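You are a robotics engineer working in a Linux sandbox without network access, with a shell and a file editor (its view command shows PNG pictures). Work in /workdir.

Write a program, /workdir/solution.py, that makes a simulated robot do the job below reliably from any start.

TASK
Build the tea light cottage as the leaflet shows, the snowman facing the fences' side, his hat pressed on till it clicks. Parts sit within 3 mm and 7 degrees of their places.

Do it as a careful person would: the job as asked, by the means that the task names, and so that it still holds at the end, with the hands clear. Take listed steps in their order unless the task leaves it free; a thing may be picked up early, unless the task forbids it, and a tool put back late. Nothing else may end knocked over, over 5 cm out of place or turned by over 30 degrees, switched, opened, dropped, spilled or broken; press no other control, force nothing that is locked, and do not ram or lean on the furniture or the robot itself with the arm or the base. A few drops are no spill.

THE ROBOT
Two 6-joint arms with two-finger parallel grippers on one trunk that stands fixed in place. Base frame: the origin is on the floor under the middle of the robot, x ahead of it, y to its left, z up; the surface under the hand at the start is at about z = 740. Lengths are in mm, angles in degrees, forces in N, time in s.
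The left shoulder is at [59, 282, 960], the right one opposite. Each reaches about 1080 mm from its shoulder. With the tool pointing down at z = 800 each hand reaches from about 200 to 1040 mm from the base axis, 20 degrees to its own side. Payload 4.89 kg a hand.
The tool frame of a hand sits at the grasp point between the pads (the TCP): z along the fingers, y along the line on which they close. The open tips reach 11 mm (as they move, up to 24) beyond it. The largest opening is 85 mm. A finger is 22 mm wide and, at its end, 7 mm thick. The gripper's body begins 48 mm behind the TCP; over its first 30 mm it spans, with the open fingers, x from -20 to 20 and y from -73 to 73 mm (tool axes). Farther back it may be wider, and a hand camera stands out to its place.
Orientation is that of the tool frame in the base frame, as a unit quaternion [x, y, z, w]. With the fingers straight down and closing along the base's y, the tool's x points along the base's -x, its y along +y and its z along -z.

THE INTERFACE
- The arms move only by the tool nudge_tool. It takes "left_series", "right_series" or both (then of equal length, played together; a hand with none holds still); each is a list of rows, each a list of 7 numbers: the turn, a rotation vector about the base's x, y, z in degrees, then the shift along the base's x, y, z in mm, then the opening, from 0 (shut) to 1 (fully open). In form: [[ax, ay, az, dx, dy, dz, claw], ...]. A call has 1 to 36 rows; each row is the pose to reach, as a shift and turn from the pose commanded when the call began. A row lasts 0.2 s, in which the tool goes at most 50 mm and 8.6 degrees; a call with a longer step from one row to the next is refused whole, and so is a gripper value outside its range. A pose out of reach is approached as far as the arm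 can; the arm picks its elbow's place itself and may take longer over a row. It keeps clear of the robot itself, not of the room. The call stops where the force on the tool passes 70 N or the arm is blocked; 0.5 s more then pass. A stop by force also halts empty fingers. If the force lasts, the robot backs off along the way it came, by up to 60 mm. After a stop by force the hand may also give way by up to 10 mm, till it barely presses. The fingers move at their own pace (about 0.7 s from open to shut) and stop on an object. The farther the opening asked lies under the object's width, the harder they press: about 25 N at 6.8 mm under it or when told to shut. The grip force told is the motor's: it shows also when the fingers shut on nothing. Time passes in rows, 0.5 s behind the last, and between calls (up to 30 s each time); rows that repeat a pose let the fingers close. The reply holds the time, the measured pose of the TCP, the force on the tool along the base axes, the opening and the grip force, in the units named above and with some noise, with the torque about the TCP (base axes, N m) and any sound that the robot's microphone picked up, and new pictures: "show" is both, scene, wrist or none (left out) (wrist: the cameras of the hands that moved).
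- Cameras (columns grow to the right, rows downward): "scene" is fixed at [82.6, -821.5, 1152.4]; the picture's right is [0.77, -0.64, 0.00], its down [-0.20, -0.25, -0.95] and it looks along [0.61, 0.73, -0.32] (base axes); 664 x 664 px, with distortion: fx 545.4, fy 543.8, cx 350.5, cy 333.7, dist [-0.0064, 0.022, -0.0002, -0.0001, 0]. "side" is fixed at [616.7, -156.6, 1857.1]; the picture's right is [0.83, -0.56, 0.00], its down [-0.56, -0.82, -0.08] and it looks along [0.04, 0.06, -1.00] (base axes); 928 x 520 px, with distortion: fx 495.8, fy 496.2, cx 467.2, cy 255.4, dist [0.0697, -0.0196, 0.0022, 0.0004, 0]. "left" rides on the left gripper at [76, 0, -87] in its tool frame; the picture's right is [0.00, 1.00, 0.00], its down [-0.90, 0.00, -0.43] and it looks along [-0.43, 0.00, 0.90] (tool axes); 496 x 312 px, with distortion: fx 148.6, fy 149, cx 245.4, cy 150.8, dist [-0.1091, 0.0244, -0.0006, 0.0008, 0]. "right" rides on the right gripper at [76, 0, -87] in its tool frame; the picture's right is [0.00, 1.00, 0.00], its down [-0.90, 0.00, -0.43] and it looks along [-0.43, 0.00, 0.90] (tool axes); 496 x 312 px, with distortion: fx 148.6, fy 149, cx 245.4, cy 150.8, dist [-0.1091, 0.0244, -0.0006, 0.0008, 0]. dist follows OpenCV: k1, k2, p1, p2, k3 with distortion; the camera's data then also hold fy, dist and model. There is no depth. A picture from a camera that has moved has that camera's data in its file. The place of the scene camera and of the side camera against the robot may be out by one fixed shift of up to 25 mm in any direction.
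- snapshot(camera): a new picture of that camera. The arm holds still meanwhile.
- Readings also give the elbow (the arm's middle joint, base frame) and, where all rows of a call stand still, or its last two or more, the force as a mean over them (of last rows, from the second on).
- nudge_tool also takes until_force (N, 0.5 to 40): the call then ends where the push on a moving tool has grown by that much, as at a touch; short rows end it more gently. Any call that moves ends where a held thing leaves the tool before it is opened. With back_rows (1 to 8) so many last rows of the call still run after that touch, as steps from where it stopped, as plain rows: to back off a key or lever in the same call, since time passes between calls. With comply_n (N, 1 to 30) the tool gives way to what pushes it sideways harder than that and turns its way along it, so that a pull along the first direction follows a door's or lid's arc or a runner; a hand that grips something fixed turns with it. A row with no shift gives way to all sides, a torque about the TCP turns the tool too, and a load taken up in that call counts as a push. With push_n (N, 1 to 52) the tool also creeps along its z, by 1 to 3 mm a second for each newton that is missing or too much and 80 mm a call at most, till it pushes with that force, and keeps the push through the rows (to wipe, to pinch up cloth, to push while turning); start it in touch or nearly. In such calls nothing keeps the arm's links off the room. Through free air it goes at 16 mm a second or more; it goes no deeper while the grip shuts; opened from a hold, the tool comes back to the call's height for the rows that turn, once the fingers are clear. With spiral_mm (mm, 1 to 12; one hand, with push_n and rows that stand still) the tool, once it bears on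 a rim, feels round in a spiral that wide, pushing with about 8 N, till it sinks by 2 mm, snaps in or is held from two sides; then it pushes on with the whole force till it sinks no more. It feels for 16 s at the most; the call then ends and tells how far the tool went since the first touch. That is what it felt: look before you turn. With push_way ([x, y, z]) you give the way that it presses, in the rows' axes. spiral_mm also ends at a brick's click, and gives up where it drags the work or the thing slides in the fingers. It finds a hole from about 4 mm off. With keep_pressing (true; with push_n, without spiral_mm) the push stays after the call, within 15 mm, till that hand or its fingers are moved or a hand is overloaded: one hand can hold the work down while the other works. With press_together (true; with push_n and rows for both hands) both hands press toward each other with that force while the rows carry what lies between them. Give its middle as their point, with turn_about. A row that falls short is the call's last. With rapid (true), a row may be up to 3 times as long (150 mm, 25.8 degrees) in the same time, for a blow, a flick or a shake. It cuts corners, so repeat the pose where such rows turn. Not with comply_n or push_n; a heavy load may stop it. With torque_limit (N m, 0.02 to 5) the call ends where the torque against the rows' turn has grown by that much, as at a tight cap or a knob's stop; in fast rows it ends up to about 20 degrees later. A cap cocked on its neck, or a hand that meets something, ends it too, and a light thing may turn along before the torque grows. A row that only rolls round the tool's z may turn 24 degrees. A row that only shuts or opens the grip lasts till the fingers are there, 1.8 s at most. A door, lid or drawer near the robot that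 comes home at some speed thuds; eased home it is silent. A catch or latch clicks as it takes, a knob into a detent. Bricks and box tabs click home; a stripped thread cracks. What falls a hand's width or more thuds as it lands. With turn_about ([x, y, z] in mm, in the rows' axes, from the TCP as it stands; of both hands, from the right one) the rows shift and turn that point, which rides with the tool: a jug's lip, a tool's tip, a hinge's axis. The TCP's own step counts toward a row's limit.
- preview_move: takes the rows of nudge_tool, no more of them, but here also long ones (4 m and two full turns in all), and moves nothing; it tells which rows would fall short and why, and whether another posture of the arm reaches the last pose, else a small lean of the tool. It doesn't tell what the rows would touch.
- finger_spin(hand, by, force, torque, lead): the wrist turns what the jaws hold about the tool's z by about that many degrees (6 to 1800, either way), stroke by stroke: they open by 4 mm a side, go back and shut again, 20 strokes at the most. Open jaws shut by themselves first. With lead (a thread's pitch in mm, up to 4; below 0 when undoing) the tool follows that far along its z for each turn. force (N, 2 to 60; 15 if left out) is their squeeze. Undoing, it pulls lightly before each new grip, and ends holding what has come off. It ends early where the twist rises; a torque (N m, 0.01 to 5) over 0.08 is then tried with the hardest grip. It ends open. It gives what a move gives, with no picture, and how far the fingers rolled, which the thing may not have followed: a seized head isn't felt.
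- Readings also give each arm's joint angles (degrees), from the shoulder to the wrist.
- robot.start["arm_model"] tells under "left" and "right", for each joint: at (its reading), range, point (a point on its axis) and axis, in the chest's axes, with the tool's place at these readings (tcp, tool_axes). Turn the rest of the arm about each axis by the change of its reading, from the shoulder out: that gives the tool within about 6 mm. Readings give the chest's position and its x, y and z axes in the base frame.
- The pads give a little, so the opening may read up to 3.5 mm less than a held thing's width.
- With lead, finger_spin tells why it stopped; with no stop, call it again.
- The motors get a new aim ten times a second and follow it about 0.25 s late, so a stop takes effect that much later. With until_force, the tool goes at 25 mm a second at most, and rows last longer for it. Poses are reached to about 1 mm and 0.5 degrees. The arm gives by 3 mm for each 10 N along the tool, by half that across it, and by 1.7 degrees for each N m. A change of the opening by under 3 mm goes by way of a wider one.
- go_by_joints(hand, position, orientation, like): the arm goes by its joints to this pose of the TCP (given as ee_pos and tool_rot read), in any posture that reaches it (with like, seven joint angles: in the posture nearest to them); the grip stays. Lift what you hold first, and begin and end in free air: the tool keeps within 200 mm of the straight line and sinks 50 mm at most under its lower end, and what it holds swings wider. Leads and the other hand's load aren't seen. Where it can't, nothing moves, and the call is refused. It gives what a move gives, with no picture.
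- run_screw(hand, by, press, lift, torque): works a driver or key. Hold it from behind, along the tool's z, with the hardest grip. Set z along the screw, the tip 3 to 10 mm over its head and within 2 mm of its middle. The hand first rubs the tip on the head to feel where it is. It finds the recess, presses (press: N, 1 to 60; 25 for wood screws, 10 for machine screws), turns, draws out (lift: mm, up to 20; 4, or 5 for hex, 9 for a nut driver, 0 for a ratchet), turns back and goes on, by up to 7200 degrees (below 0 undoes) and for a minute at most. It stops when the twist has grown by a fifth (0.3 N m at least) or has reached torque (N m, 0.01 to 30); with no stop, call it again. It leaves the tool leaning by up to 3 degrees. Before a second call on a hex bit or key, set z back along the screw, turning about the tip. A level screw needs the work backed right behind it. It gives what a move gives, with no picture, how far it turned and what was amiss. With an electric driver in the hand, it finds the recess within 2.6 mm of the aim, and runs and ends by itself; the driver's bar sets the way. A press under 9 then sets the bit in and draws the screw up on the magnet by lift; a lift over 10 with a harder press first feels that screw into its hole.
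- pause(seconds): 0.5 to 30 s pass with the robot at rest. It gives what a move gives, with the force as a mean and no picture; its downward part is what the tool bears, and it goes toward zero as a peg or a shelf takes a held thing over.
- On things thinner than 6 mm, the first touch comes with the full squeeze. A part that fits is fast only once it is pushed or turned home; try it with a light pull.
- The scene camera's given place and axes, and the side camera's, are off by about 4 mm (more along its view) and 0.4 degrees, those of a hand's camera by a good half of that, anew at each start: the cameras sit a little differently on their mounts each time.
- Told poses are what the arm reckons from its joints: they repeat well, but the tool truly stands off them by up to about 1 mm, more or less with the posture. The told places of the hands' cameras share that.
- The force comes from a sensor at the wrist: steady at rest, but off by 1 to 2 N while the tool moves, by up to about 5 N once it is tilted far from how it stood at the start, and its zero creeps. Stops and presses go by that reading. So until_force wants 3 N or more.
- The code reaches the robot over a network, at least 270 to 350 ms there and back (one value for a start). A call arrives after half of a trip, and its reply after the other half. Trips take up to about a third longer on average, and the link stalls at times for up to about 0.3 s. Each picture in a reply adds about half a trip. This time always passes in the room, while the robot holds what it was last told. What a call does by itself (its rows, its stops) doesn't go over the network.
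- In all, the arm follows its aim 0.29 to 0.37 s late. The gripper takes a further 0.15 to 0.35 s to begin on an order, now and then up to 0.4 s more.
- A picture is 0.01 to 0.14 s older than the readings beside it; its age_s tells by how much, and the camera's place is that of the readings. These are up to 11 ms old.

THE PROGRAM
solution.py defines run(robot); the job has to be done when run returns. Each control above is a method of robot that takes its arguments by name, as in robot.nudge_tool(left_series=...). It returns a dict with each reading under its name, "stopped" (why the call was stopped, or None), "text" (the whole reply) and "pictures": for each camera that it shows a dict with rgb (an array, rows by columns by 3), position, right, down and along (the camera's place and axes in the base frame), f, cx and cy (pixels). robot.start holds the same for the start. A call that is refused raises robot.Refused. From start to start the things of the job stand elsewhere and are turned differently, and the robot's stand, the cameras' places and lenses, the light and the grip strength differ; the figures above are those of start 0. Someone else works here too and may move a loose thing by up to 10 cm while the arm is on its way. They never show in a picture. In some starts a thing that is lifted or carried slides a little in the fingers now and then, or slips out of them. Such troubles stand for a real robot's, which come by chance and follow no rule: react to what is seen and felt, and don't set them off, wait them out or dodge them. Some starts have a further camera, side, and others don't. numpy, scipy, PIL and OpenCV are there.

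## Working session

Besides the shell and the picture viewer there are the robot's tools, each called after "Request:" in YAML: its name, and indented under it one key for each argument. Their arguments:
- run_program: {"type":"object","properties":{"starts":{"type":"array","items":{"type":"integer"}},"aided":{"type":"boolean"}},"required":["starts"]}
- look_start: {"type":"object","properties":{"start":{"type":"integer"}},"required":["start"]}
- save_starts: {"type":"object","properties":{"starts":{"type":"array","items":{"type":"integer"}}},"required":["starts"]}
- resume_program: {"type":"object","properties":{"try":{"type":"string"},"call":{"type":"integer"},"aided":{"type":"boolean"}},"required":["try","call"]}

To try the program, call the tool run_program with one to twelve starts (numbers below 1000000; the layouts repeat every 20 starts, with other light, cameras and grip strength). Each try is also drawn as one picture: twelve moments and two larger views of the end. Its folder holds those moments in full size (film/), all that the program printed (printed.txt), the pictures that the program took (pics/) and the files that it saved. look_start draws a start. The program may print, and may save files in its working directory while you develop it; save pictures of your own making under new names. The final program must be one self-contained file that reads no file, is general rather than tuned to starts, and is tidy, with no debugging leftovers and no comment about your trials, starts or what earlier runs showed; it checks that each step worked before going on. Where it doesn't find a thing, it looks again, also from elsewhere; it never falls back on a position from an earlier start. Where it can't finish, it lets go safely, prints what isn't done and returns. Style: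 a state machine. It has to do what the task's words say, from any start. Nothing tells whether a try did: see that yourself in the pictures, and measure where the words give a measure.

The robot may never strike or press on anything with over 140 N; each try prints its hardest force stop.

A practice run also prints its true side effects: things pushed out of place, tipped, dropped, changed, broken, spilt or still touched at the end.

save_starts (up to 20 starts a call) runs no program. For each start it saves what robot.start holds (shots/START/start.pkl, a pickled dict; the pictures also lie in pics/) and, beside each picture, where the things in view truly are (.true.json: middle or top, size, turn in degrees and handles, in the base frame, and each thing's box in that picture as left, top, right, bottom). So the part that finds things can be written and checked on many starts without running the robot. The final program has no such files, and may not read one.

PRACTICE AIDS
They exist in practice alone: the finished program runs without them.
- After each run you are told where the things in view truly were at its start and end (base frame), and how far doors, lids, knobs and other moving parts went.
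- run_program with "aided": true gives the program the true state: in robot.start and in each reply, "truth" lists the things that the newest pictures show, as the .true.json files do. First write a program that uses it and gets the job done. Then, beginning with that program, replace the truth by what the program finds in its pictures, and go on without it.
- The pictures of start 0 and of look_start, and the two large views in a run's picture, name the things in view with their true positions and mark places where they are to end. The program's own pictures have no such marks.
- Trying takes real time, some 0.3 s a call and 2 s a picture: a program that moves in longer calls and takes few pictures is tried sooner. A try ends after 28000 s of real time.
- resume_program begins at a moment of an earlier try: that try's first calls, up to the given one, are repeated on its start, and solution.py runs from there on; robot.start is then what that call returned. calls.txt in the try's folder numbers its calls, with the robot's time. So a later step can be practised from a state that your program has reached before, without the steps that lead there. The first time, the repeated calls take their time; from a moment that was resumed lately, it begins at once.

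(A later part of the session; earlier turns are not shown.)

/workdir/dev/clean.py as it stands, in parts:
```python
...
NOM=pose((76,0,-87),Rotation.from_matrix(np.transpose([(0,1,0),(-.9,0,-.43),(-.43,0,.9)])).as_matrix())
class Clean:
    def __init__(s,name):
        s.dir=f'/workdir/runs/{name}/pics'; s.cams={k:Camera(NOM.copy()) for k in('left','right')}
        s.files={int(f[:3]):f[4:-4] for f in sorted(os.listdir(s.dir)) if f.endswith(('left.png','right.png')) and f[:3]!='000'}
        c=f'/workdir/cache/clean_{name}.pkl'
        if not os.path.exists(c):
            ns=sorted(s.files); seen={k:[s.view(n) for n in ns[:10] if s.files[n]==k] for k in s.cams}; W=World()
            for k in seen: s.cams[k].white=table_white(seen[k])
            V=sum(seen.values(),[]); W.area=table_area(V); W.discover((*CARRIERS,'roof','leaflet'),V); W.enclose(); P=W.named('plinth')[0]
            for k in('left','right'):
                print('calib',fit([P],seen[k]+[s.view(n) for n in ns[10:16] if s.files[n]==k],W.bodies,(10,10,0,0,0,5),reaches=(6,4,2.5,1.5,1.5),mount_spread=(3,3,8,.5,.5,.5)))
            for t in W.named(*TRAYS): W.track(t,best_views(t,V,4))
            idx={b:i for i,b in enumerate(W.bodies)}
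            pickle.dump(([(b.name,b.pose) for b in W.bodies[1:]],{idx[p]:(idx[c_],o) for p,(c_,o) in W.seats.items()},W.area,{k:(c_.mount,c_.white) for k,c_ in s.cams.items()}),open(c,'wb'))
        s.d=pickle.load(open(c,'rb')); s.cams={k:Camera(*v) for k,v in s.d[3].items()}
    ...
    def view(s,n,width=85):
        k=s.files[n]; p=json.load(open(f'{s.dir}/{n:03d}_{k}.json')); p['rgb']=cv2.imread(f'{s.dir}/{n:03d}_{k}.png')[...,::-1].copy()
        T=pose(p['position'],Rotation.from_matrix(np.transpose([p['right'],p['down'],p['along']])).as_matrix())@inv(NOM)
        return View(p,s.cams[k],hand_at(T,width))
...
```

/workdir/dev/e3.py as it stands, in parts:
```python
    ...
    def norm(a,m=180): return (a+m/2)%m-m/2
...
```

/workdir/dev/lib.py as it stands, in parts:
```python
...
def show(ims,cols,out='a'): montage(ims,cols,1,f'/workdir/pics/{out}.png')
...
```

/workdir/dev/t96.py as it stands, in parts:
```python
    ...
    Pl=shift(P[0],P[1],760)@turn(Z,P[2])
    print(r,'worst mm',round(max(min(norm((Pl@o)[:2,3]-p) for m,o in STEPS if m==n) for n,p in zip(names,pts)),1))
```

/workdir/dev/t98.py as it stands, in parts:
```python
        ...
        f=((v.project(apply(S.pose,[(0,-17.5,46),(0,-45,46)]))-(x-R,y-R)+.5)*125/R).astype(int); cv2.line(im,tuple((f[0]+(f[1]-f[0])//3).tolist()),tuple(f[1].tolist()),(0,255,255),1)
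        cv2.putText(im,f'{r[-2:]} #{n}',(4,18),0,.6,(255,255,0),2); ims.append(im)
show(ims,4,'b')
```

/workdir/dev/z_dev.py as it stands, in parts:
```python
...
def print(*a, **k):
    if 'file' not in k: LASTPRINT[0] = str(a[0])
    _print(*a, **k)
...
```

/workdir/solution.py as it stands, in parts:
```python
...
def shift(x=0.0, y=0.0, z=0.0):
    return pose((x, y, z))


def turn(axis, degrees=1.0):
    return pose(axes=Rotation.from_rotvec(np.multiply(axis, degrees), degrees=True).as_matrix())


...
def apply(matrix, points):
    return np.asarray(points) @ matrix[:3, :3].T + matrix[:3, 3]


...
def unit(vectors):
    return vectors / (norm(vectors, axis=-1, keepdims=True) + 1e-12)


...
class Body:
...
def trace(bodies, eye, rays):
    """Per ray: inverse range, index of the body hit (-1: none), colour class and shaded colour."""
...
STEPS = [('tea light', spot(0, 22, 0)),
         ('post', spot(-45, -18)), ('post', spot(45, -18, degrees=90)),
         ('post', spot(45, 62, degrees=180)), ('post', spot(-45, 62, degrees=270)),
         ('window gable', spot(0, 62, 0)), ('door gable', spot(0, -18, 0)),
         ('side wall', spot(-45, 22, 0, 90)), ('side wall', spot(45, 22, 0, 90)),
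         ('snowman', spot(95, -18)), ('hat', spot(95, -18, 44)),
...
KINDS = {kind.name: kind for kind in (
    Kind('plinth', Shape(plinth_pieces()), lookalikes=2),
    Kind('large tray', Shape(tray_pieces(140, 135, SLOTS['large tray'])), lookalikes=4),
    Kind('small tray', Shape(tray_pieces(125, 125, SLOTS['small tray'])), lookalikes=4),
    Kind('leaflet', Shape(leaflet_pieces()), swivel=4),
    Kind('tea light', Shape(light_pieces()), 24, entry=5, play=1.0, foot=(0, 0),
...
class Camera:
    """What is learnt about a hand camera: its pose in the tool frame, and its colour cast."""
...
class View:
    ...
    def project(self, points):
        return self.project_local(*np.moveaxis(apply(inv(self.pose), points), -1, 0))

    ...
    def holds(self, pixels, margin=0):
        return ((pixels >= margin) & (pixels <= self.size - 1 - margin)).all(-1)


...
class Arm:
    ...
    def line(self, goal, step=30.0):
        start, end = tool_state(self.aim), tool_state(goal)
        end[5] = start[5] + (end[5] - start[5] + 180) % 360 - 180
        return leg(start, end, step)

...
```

View /workdir/pics/a.png

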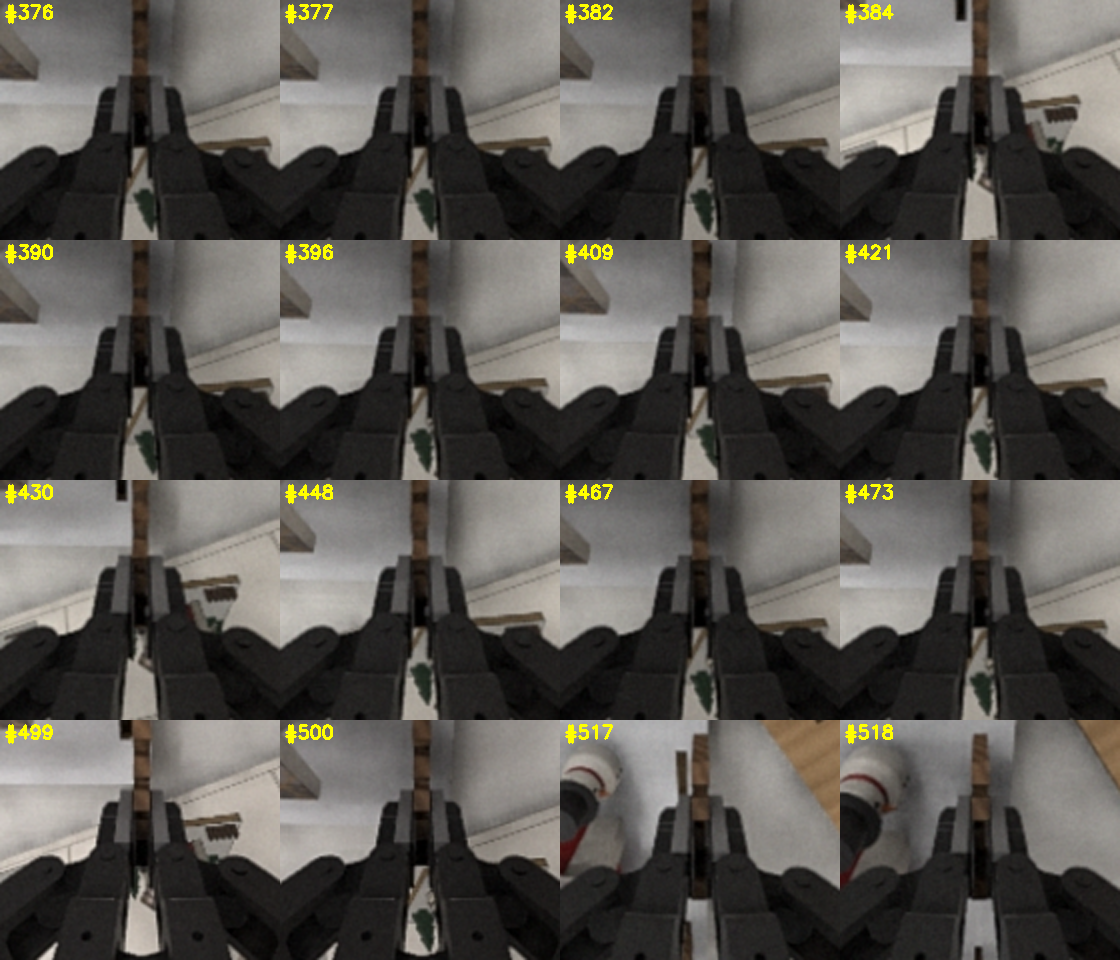

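Request:
run_program:
  starts: [71,72,74,83]

```text
start 71: the program ran to its end; ended at 1135 s after 316 calls; force stops 0; side effects: none; picture: runs/026_start71/film.png
truly, at the start (base frame, mm): cottage plinth middle [561.0, -47.0, 752.0], turned 22.0 degrees; battery tea light middle [423.0, -480.0, 757.0], turned 166.0 degrees; grooved corner post middle [530.0, 374.0, 789.0], turned -97.0 degrees; grooved corner post middle [523.0, 312.0, 789.0], turned -97.0 degrees; grooved corner post middle [516.0, 251.0, 789.0], turned -97.0 degrees; grooved corner post middle [509.0, 189.0, 789.0], turned -97.0 degrees; door gable middle [676.0, 203.0, 807.0], turned -97.0 degrees; window gable middle [690.0, 322.0, 807.0], turned -97.0 degrees; cottage side wall middle [602.0, 211.0, 785.0], turned -97.0 degrees; standing fir middle [726.0, -250.0, 796.0], turned -90.0 degrees; picket fence middle [606.0, -250.0, 768.0], turned -90.0 degrees; cottage side wall middle [615.0, 331.0, 785.0], turned -97.0 degrees; standing fir middle [666.0, -250.0, 796.0], turned -90.0 degrees; picket fence middle [551.0, -250.0, 768.0], turned -90.0 degrees; gingham roof middle [639.0, -458.0, 791.0], turned 93.0 degrees; red chimney middle [715.0, -303.0, 770.0], turned 74.0 degrees
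truly, at the end (base frame, mm): cottage plinth middle [561.0, -47.0, 752.0], turned 22.0 degrees; battery tea light middle [553.0, -27.0, 777.0], turned 169.0 degrees; grooved corner post middle [526.0, -81.0, 792.0], turned 21.0 degrees; grooved corner post middle [609.0, -47.0, 792.0], turned 112.0 degrees; grooved corner post middle [579.0, 27.0, 792.0], turned -159.0 degrees; grooved corner post middle [496.0, -7.0, 792.0], turned -68.0 degrees; door gable middle [568.0, -64.0, 821.0], turned -157.0 degrees; window gable middle [538.0, 10.0, 821.0], turned -158.0 degrees; cottage side wall middle [595.0, -10.0, 799.0], turned -68.0 degrees; standing fir middle [637.0, 32.0, 799.0], turned -157.0 degrees; picket fence middle [669.0, -79.0, 772.0], turned -158.0 degrees; cottage side wall middle [511.0, -43.0, 799.0], turned -68.0 degrees; standing fir middle [451.0, -44.0, 799.0], turned -158.0 degrees; picket fence middle [506.0, -145.0, 772.0], turned -158.0 degrees; gingham roof middle [553.0, -27.0, 869.0], turned 22.0 degrees; red chimney middle [554.0, -27.0, 915.0], turned 111.0 degrees
The cottage is built.

start 72: the program ran to its end; ended at 1267 s after 352 calls; force stops 0; side effects: none; picture: runs/026_start72/film.png
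truly, at the start (base frame, mm): cottage plinth middle [559.0, 15.0, 752.0], turned 7.0 degrees; battery tea light middle [549.0, -378.0, 773.0], turned 55.0 degrees; grooved corner post middle [547.0, 382.0, 789.0], turned -83.0 degrees; grooved corner post middle [555.0, 321.0, 789.0], turned -83.0 degrees; grooved corner post middle [563.0, 259.0, 789.0], turned -83.0 degrees; grooved corner post middle [570.0, 198.0, 789.0], turned -83.0 degrees; door gable middle [730.0, 251.0, 807.0], turned -83.0 degrees; window gable middle [715.0, 370.0, 807.0], turned -83.0 degrees; cottage side wall middle [656.0, 242.0, 785.0], turned -83.0 degrees; standing fir middle [776.0, -200.0, 796.0], turned -90.0 degrees; picket fence middle [656.0, -200.0, 768.0], turned -90.0 degrees; cottage side wall middle [640.0, 361.0, 785.0], turned -83.0 degrees; standing fir middle [716.0, -200.0, 796.0], turned -90.0 degrees; picket fence middle [601.0, -200.0, 768.0], turned -90.0 degrees; gingham roof middle [737.0, -397.0, 791.0], turned 90.0 degrees; red chimney middle [818.0, -274.0, 754.0], turned 113.0 degrees
truly, at the end (base frame, mm): cottage plinth middle [559.0, 15.0, 752.0], turned 7.0 degrees; battery tea light middle [556.0, 37.0, 777.0], turned 61.0 degrees; grooved corner post middle [517.0, -9.0, 792.0], turned 6.0 degrees; grooved corner post middle [607.0, 3.0, 792.0], turned 97.0 degrees; grooved corner post middle [596.0, 82.0, 792.0], turned -173.0 degrees; grooved corner post middle [507.0, 71.0, 792.0], turned -82.0 degrees; door gable middle [562.0, -3.0, 821.0], turned -172.0 degrees; window gable middle [551.0, 76.0, 821.0], turned 8.0 degrees; cottage side wall middle [602.0, 42.0, 799.0], turned -82.0 degrees; standing fir middle [653.0, 73.0, 799.0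], turned 7.0 degrees; picket fence middle [655.0, -43.0, 772.0], turned -173.0 degrees; cottage side wall middle [512.0, 31.0, 799.0], turned -82.0 degrees; standing fir middle [454.0, 47.0, 799.0], turned -172.0 degrees; picket fence middle [481.0, -66.0, 772.0], turned -173.0 degrees; gingham roof middle [557.0, 37.0, 869.0], turned 7.0 degrees; red chimney middle [557.0, 37.0, 915.0], turned 97.0 degrees
Step 6: the window gable has slid between the pads and needs a new grip.
The cottage is built.

start 74: the program ran to its end; ended at 1140 s after 323 calls; force stops 0; side effects: none; picture: runs/026_start74/film.png
truly, at the start (base frame, mm): cottage plinth middle [611.0, -26.0, 752.0], turned -87.0 degrees; battery tea light middle [779.0, -371.0, 757.0], turned -103.0 degrees; grooved corner post middle [468.0, 349.0, 789.0], turned -70.0 degrees; grooved corner post middle [490.0, 291.0, 789.0], turned -70.0 degrees; grooved corner post middle [511.0, 233.0, 789.0], turned -70.0 degrees; grooved corner post middle [533.0, 175.0, 789.0], turned -70.0 degrees; door gable middle [676.0, 263.0, 807.0], turned -70.0 degrees; window gable middle [634.0, 376.0, 807.0], turned -70.0 degrees; cottage side wall middle [606.0, 237.0, 785.0], turned -70.0 degrees; standing fir middle [726.0, -250.0, 796.0], turned -90.0 degrees; picket fence middle [606.0, -250.0, 768.0], turned -90.0 degrees; cottage side wall middle [564.0, 350.0, 785.0], turned -70.0 degrees; standing fir middle [666.0, -250.0, 796.0], turned -90.0 degrees; picket fence middle [551.0, -250.0, 768.0], turned -90.0 degrees; gingham roof middle [647.0, -480.0, 798.0], turned -38.0 degrees; red chimney middle [406.0, -115.0, 754.0], turned -1.0 degrees
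truly, at the end (base frame, mm): cottage plinth middle [611.0, -26.0, 752.0], turned -87.0 degrees; battery tea light middle [633.0, -24.0, 777.0], turned -101.0 degrees; grooved corner post middle [591.0, 18.0, 792.0], turned -87.0 degrees; grooved corner post middle [595.0, -72.0, 792.0], turned 3.0 degrees; grooved corner post middle [675.0, -67.0, 792.0], turned 93.0 degrees; grooved corner post middle [670.0, 22.0, 792.0], turned -177.0 degrees; door gable middle [593.0, -27.0, 821.0], turned -86.0 degrees; window gable middle [672.0, -22.0, 821.0], turned -86.0 degrees; cottage side wall middle [636.0, -70.0, 799.0], turned 3.0 degrees; standing fir middle [662.0, -123.0, 799.0], turned -86.0 degrees; picket fence middle [546.0, -118.0, 772.0], turned -86.0 degrees; cottage side wall middle [630.0, 20.0, 799.0], turned 3.0 degrees; standing fir middle [650.0, 77.0, 799.0], turned -86.0 degrees; picket fence middle [536.0, 58.0, 772.0], turned -86.0 degrees; gingham roof middle [633.0, -25.0, 869.0], turned -86.0 degrees; red chimney middle [633.0, -24.0, 915.0], turned 4.0 degrees
The cottage is built.

start 83: the program ran to its end; ended at 1337 s after 374 calls; force stops 0; side effects: none; picture: runs/026_start83/film.png
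truly, at the start (base frame, mm): cottage plinth middle [631.0, 139.0, 752.0], turned -164.0 degrees; battery tea light middle [634.0, -273.0, 773.0], turned 168.0 degrees; grooved corner post middle [650.0, 517.0, 789.0], turned -98.0 degrees; grooved corner post middle [641.0, 456.0, 789.0], turned -98.0 degrees; grooved corner post middle [632.0, 395.0, 789.0], turned -98.0 degrees; grooved corner post middle [624.0, 333.0, 789.0], turned -98.0 degrees; door gable middle [792.0, 342.0, 807.0], turned -98.0 degrees; window gable middle [809.0, 461.0, 807.0], turned -98.0 degrees; cottage side wall middle [717.0, 353.0, 785.0], turned -98.0 degrees; standing fir middle [873.0, -96.0, 796.0], turned -89.0 degrees; picket fence middle [753.0, -99.0, 768.0], turned -89.0 degrees; cottage side wall middle [734.0, 472.0, 785.0], turned -98.0 degrees; standing fir middle [813.0, -98.0, 796.0], turned -89.0 degrees; picket fence middle [698.0, -101.0, 768.0], turned -89.0 degrees; gingham roof middle [816.0, -235.0, 800.0], turned -89.0 degrees; red chimney middle [581.0, -144.0, 754.0], turned -177.0 degrees
truly, at the end (base frame, mm): cottage plinth middle [631.0, 139.0, 752.0], turned -164.0 degrees; battery tea light middle [637.0, 119.0, 777.0], turned 172.0 degrees; grooved corner post middle [692.0, 92.0, 792.0], turned 105.0 degrees; grooved corner post middle [605.0, 67.0, 792.0], turned 15.0 degrees; grooved corner post middle [583.0, 145.0, 792.0], turned -75.0 degrees; grooved corner post middle [670.0, 169.0, 792.0], turned -164.0 degrees; door gable middle [627.0, 157.0, 821.0], turned -164.0 degrees; window gable middle [649.0, 79.0, 821.0], turned 16.0 degrees; cottage side wall middle [681.0, 131.0, 799.0], turned -74.0 degrees; standing fir middle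 [547.0, 69.0, 799.0], turned -164.0 degrees; picket fence middle [528.0, 183.0, 772.0], turned -164.0 degrees; cottage side wall middle [594.0, 107.0, 799.0], turned -74.0 degrees; standing fir middle [740.0, 123.0, 799.0], turned -164.0 degrees; picket fence middle [697.0, 230.0, 772.0], turned -164.0 degrees; gingham roof middle [638.0, 118.0, 869.0], turned -164.0 degrees; red chimney middle [638.0, 119.0, 915.0], turned -165.0 degrees
Step 11: the hat has slipped.
The cottage is built.
```

```bash
cd /workdir/dev; export OMP_NUM_THREADS=1 OPENBLAS_NUM_THREADS=1
cat > t100.py <<'EOF'
from clean import *
T={'026_start71':((561,-47,22),[(553,-27),(526,-81),(609,-47),(579,27),(496,-7),(538,10),(568,-64),(595,-10),(511,-43),(553,-27),(554,-27),(637,32),(451,-44),(669,-79),(506,-145)]),
'026_start72':((559,15,7),[(556,37),(517,-9),(607,3),(596,82),(507,71),(551,76),(562,-3),(602,42),(512,31),(557,37),(557,37),(653,73),(454,47),(655,-43),(481,-66)]),
'026_start74':((611,-26,-87),[(633,-24),(591,18),(595,-72),(675,-67),(670,22),(672,-22),(593,-27),(636,-70),(630,20),(633,-25),(633,-24),(662,-123),(650,77),(546,-118),(536,58)]),
'026_start83':((631,139,-164),[(637,119),(692,92),(605,67),(583,145),(670,169),(649,79),(627,157),(681,131),(594,107),(638,118),(638,119),(547,69),(740,123),(528,183),(697,230)])}
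names=[n for n,_ in STEPS if n not in('snowman','hat')]; ims=[]
for r,(P,pts) in T.items():
    P=shift(P[0],P[1],760)@turn(Z,P[2])
    print(r,'worst mm',round(max(min(norm((P@o)[:2,3]-p) for m,o in STEPS if m==n) for n,p in zip(names,pts)),1))
    C=Clean.__new__(Clean); C.dir=f'/workdir/runs/{r}/pics'; C.cams={k:Camera(NOM.copy()) for k in('left','right')}
    C.files={int(f[:3]):f[4:-4] for f in sorted(os.listdir(C.dir)) if f.endswith(('left.png','right.png')) and f[:3]!='000'}
    ns=sorted(C.files); S=Body('snowman',KINDS['snowman'].shape,P@STEPS[9][1])
    for lo,hi,cnt in ((.62,.84,2),(.84,1,2)):
        rest=[Body(n,KINDS[n].shape,P@o) for n,o in STEPS[:9]+(STEPS[11:] if lo>.7 else [])]; c=[]
        for n in ns[int(len(ns)*lo):int(len(ns)*hi)]:
            v=C.view(n); d=v.eye-S.middle; q=apply(S.pose,[(0,-12,46),(0,-16,22),(0,-9,56)])
            if not v.holds(v.project(q)).all(): continue
            rays=q-v.eye; free=(trace([v.hand,*rest],v.eye,unit(rays))[0]*norm(rays,axis=1)<1).mean()
            c.append((free*(.6+unit(d)@-P[:3,1])/norm(d)**(1 if lo>.7 else .2),n,v))
        c.sort(key=lambda t:-t[0])
        for _,n,v in sorted(c[:cnt],key=lambda t:t[1]):
            px=v.project(S.middle+8*Z); R=int(v.lens[0]*55/norm(v.eye-S.middle)); x,y=px.astype(int)
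            im=cv2.resize(np.pad(v.rgb,((199,199),(199,199),(0,0)))[y+199-R:y+199+R,x+199-R:x+199+R],(250,250),interpolation=cv2.INTER_CUBIC)
            f=((v.project(apply(S.pose,[(0,-17.5,46),(0,-45,46)]))-(x-R,y-R)+.5)*125/R).astype(int); cv2.line(im,tuple((f[0]+(f[1]-f[0])//3).tolist()),tuple(f[1].tolist()),(0,255,255),1)
            cv2.putText(im,f'{r[-2:]} #{n}',(4,18),0,.6,(255,255,0),2); ims.append(im)
show(ims,4,'b')
EOF
timeout 120 python3 t100.py; cd /workdir; cmp solution.py runs/026_start83/solution.py && cmp solution.py runs/025_start69/solution.py && echo same
grep -nE "open\(|pickle|truth|imwrite|TODO|debug|start [0-9]" solution.py; grep -n "print(" solution.py; head -22 solution.py; grep -n -i "click" solution.py
```

```text
026_start71 worst mm 1.3
026_start72 worst mm 1.2
026_start74 worst mm 1.2
026_start83 worst mm 1.6
same
723:def imprint(body, view, scene, margin):
760:        layers = imprint(body, view, scene, 8 + pad)
1735:                print(f'Step {len(self.built) + 1}: {trouble}.')
2119:            print(f'At the end, {trouble}.')
2121:        print(f'Not done: {", ".join(missing)}.' if missing else 'The cottage is built.')
"""Builds the tea light cottage of the leaflet with two arms and their hand cameras.

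Every thing is modelled as a union of convex pieces. The models are found and fitted in the
pictures, and they serve to plan grips and paths that touch nothing else. A state machine takes
each part through finding, picking, aligning, seating and checking. Units: mm, degrees, N.
"""
import contextlib
import functools
import itertools
import re
from dataclasses import dataclass, field, replace
from enum import Enum, auto

import cv2
import numpy as np
from numpy.linalg import inv, norm
from scipy.spatial import ConvexHull
from scipy.spatial.transform import Rotation

# ------------------------------------------------------------------------------------- poses

X, Y, Z = np.eye(3)
1088:        self.clicked = False
1100:        self.clicked |= bool(re.search('heard.*(snap|click)', reply['text']))
1105:        self.load, self.held_width, self.clicked = body, self.width, False
1895:            if arm.clicked or self.height() < 2:
2027:        if arm.load.name == 'hat' and place.final and (arm.clicked or self.height() < place.entry - 2):
2043:        """Presses the hat on till it clicks."""
2045:            if not self.arm.clicked:
2047:        if not self.arm.clicked and self.height() > 1.5:
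2048:            raise Trouble('the hat does not click')
```

View /workdir/pics/b.png

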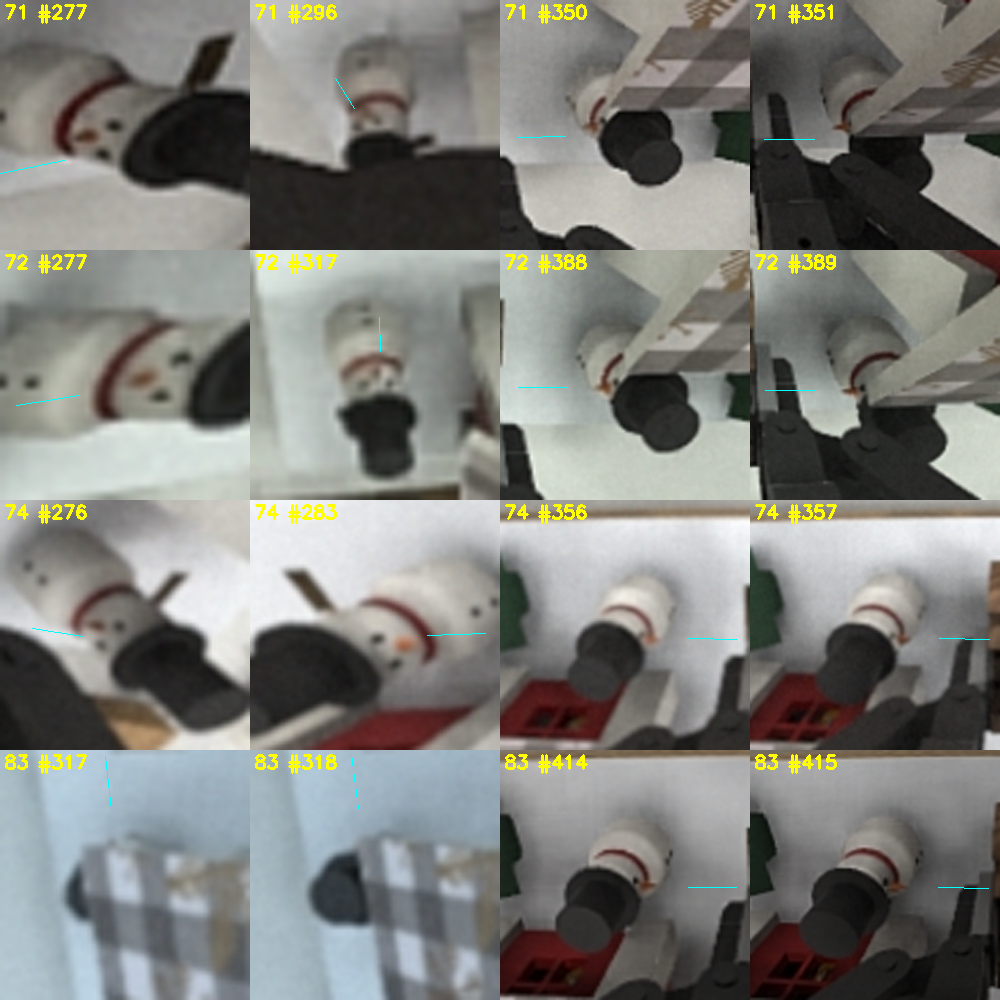

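View /workdir/runs/026_start83/film.png

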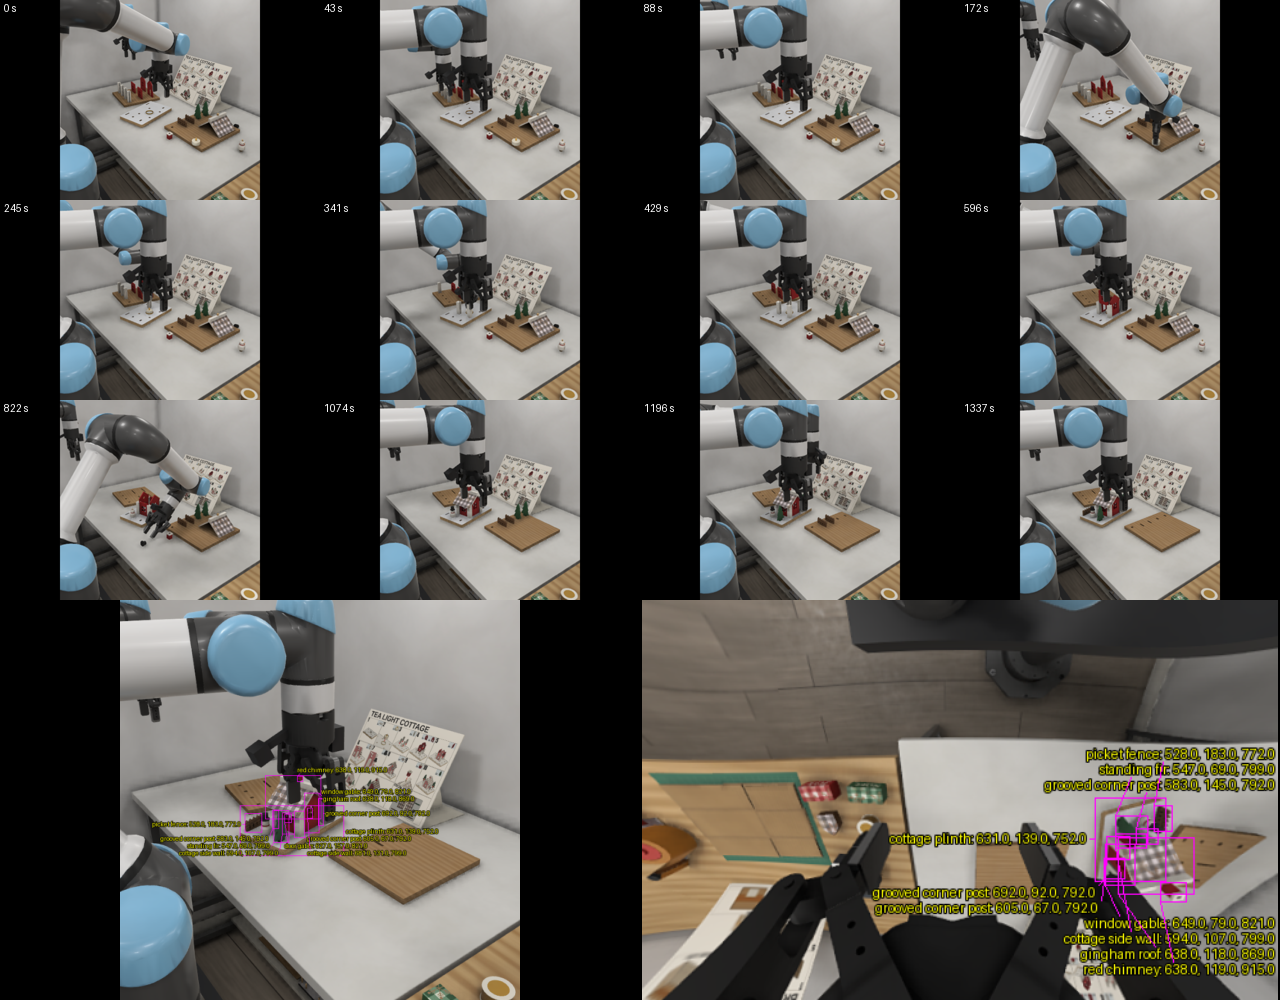

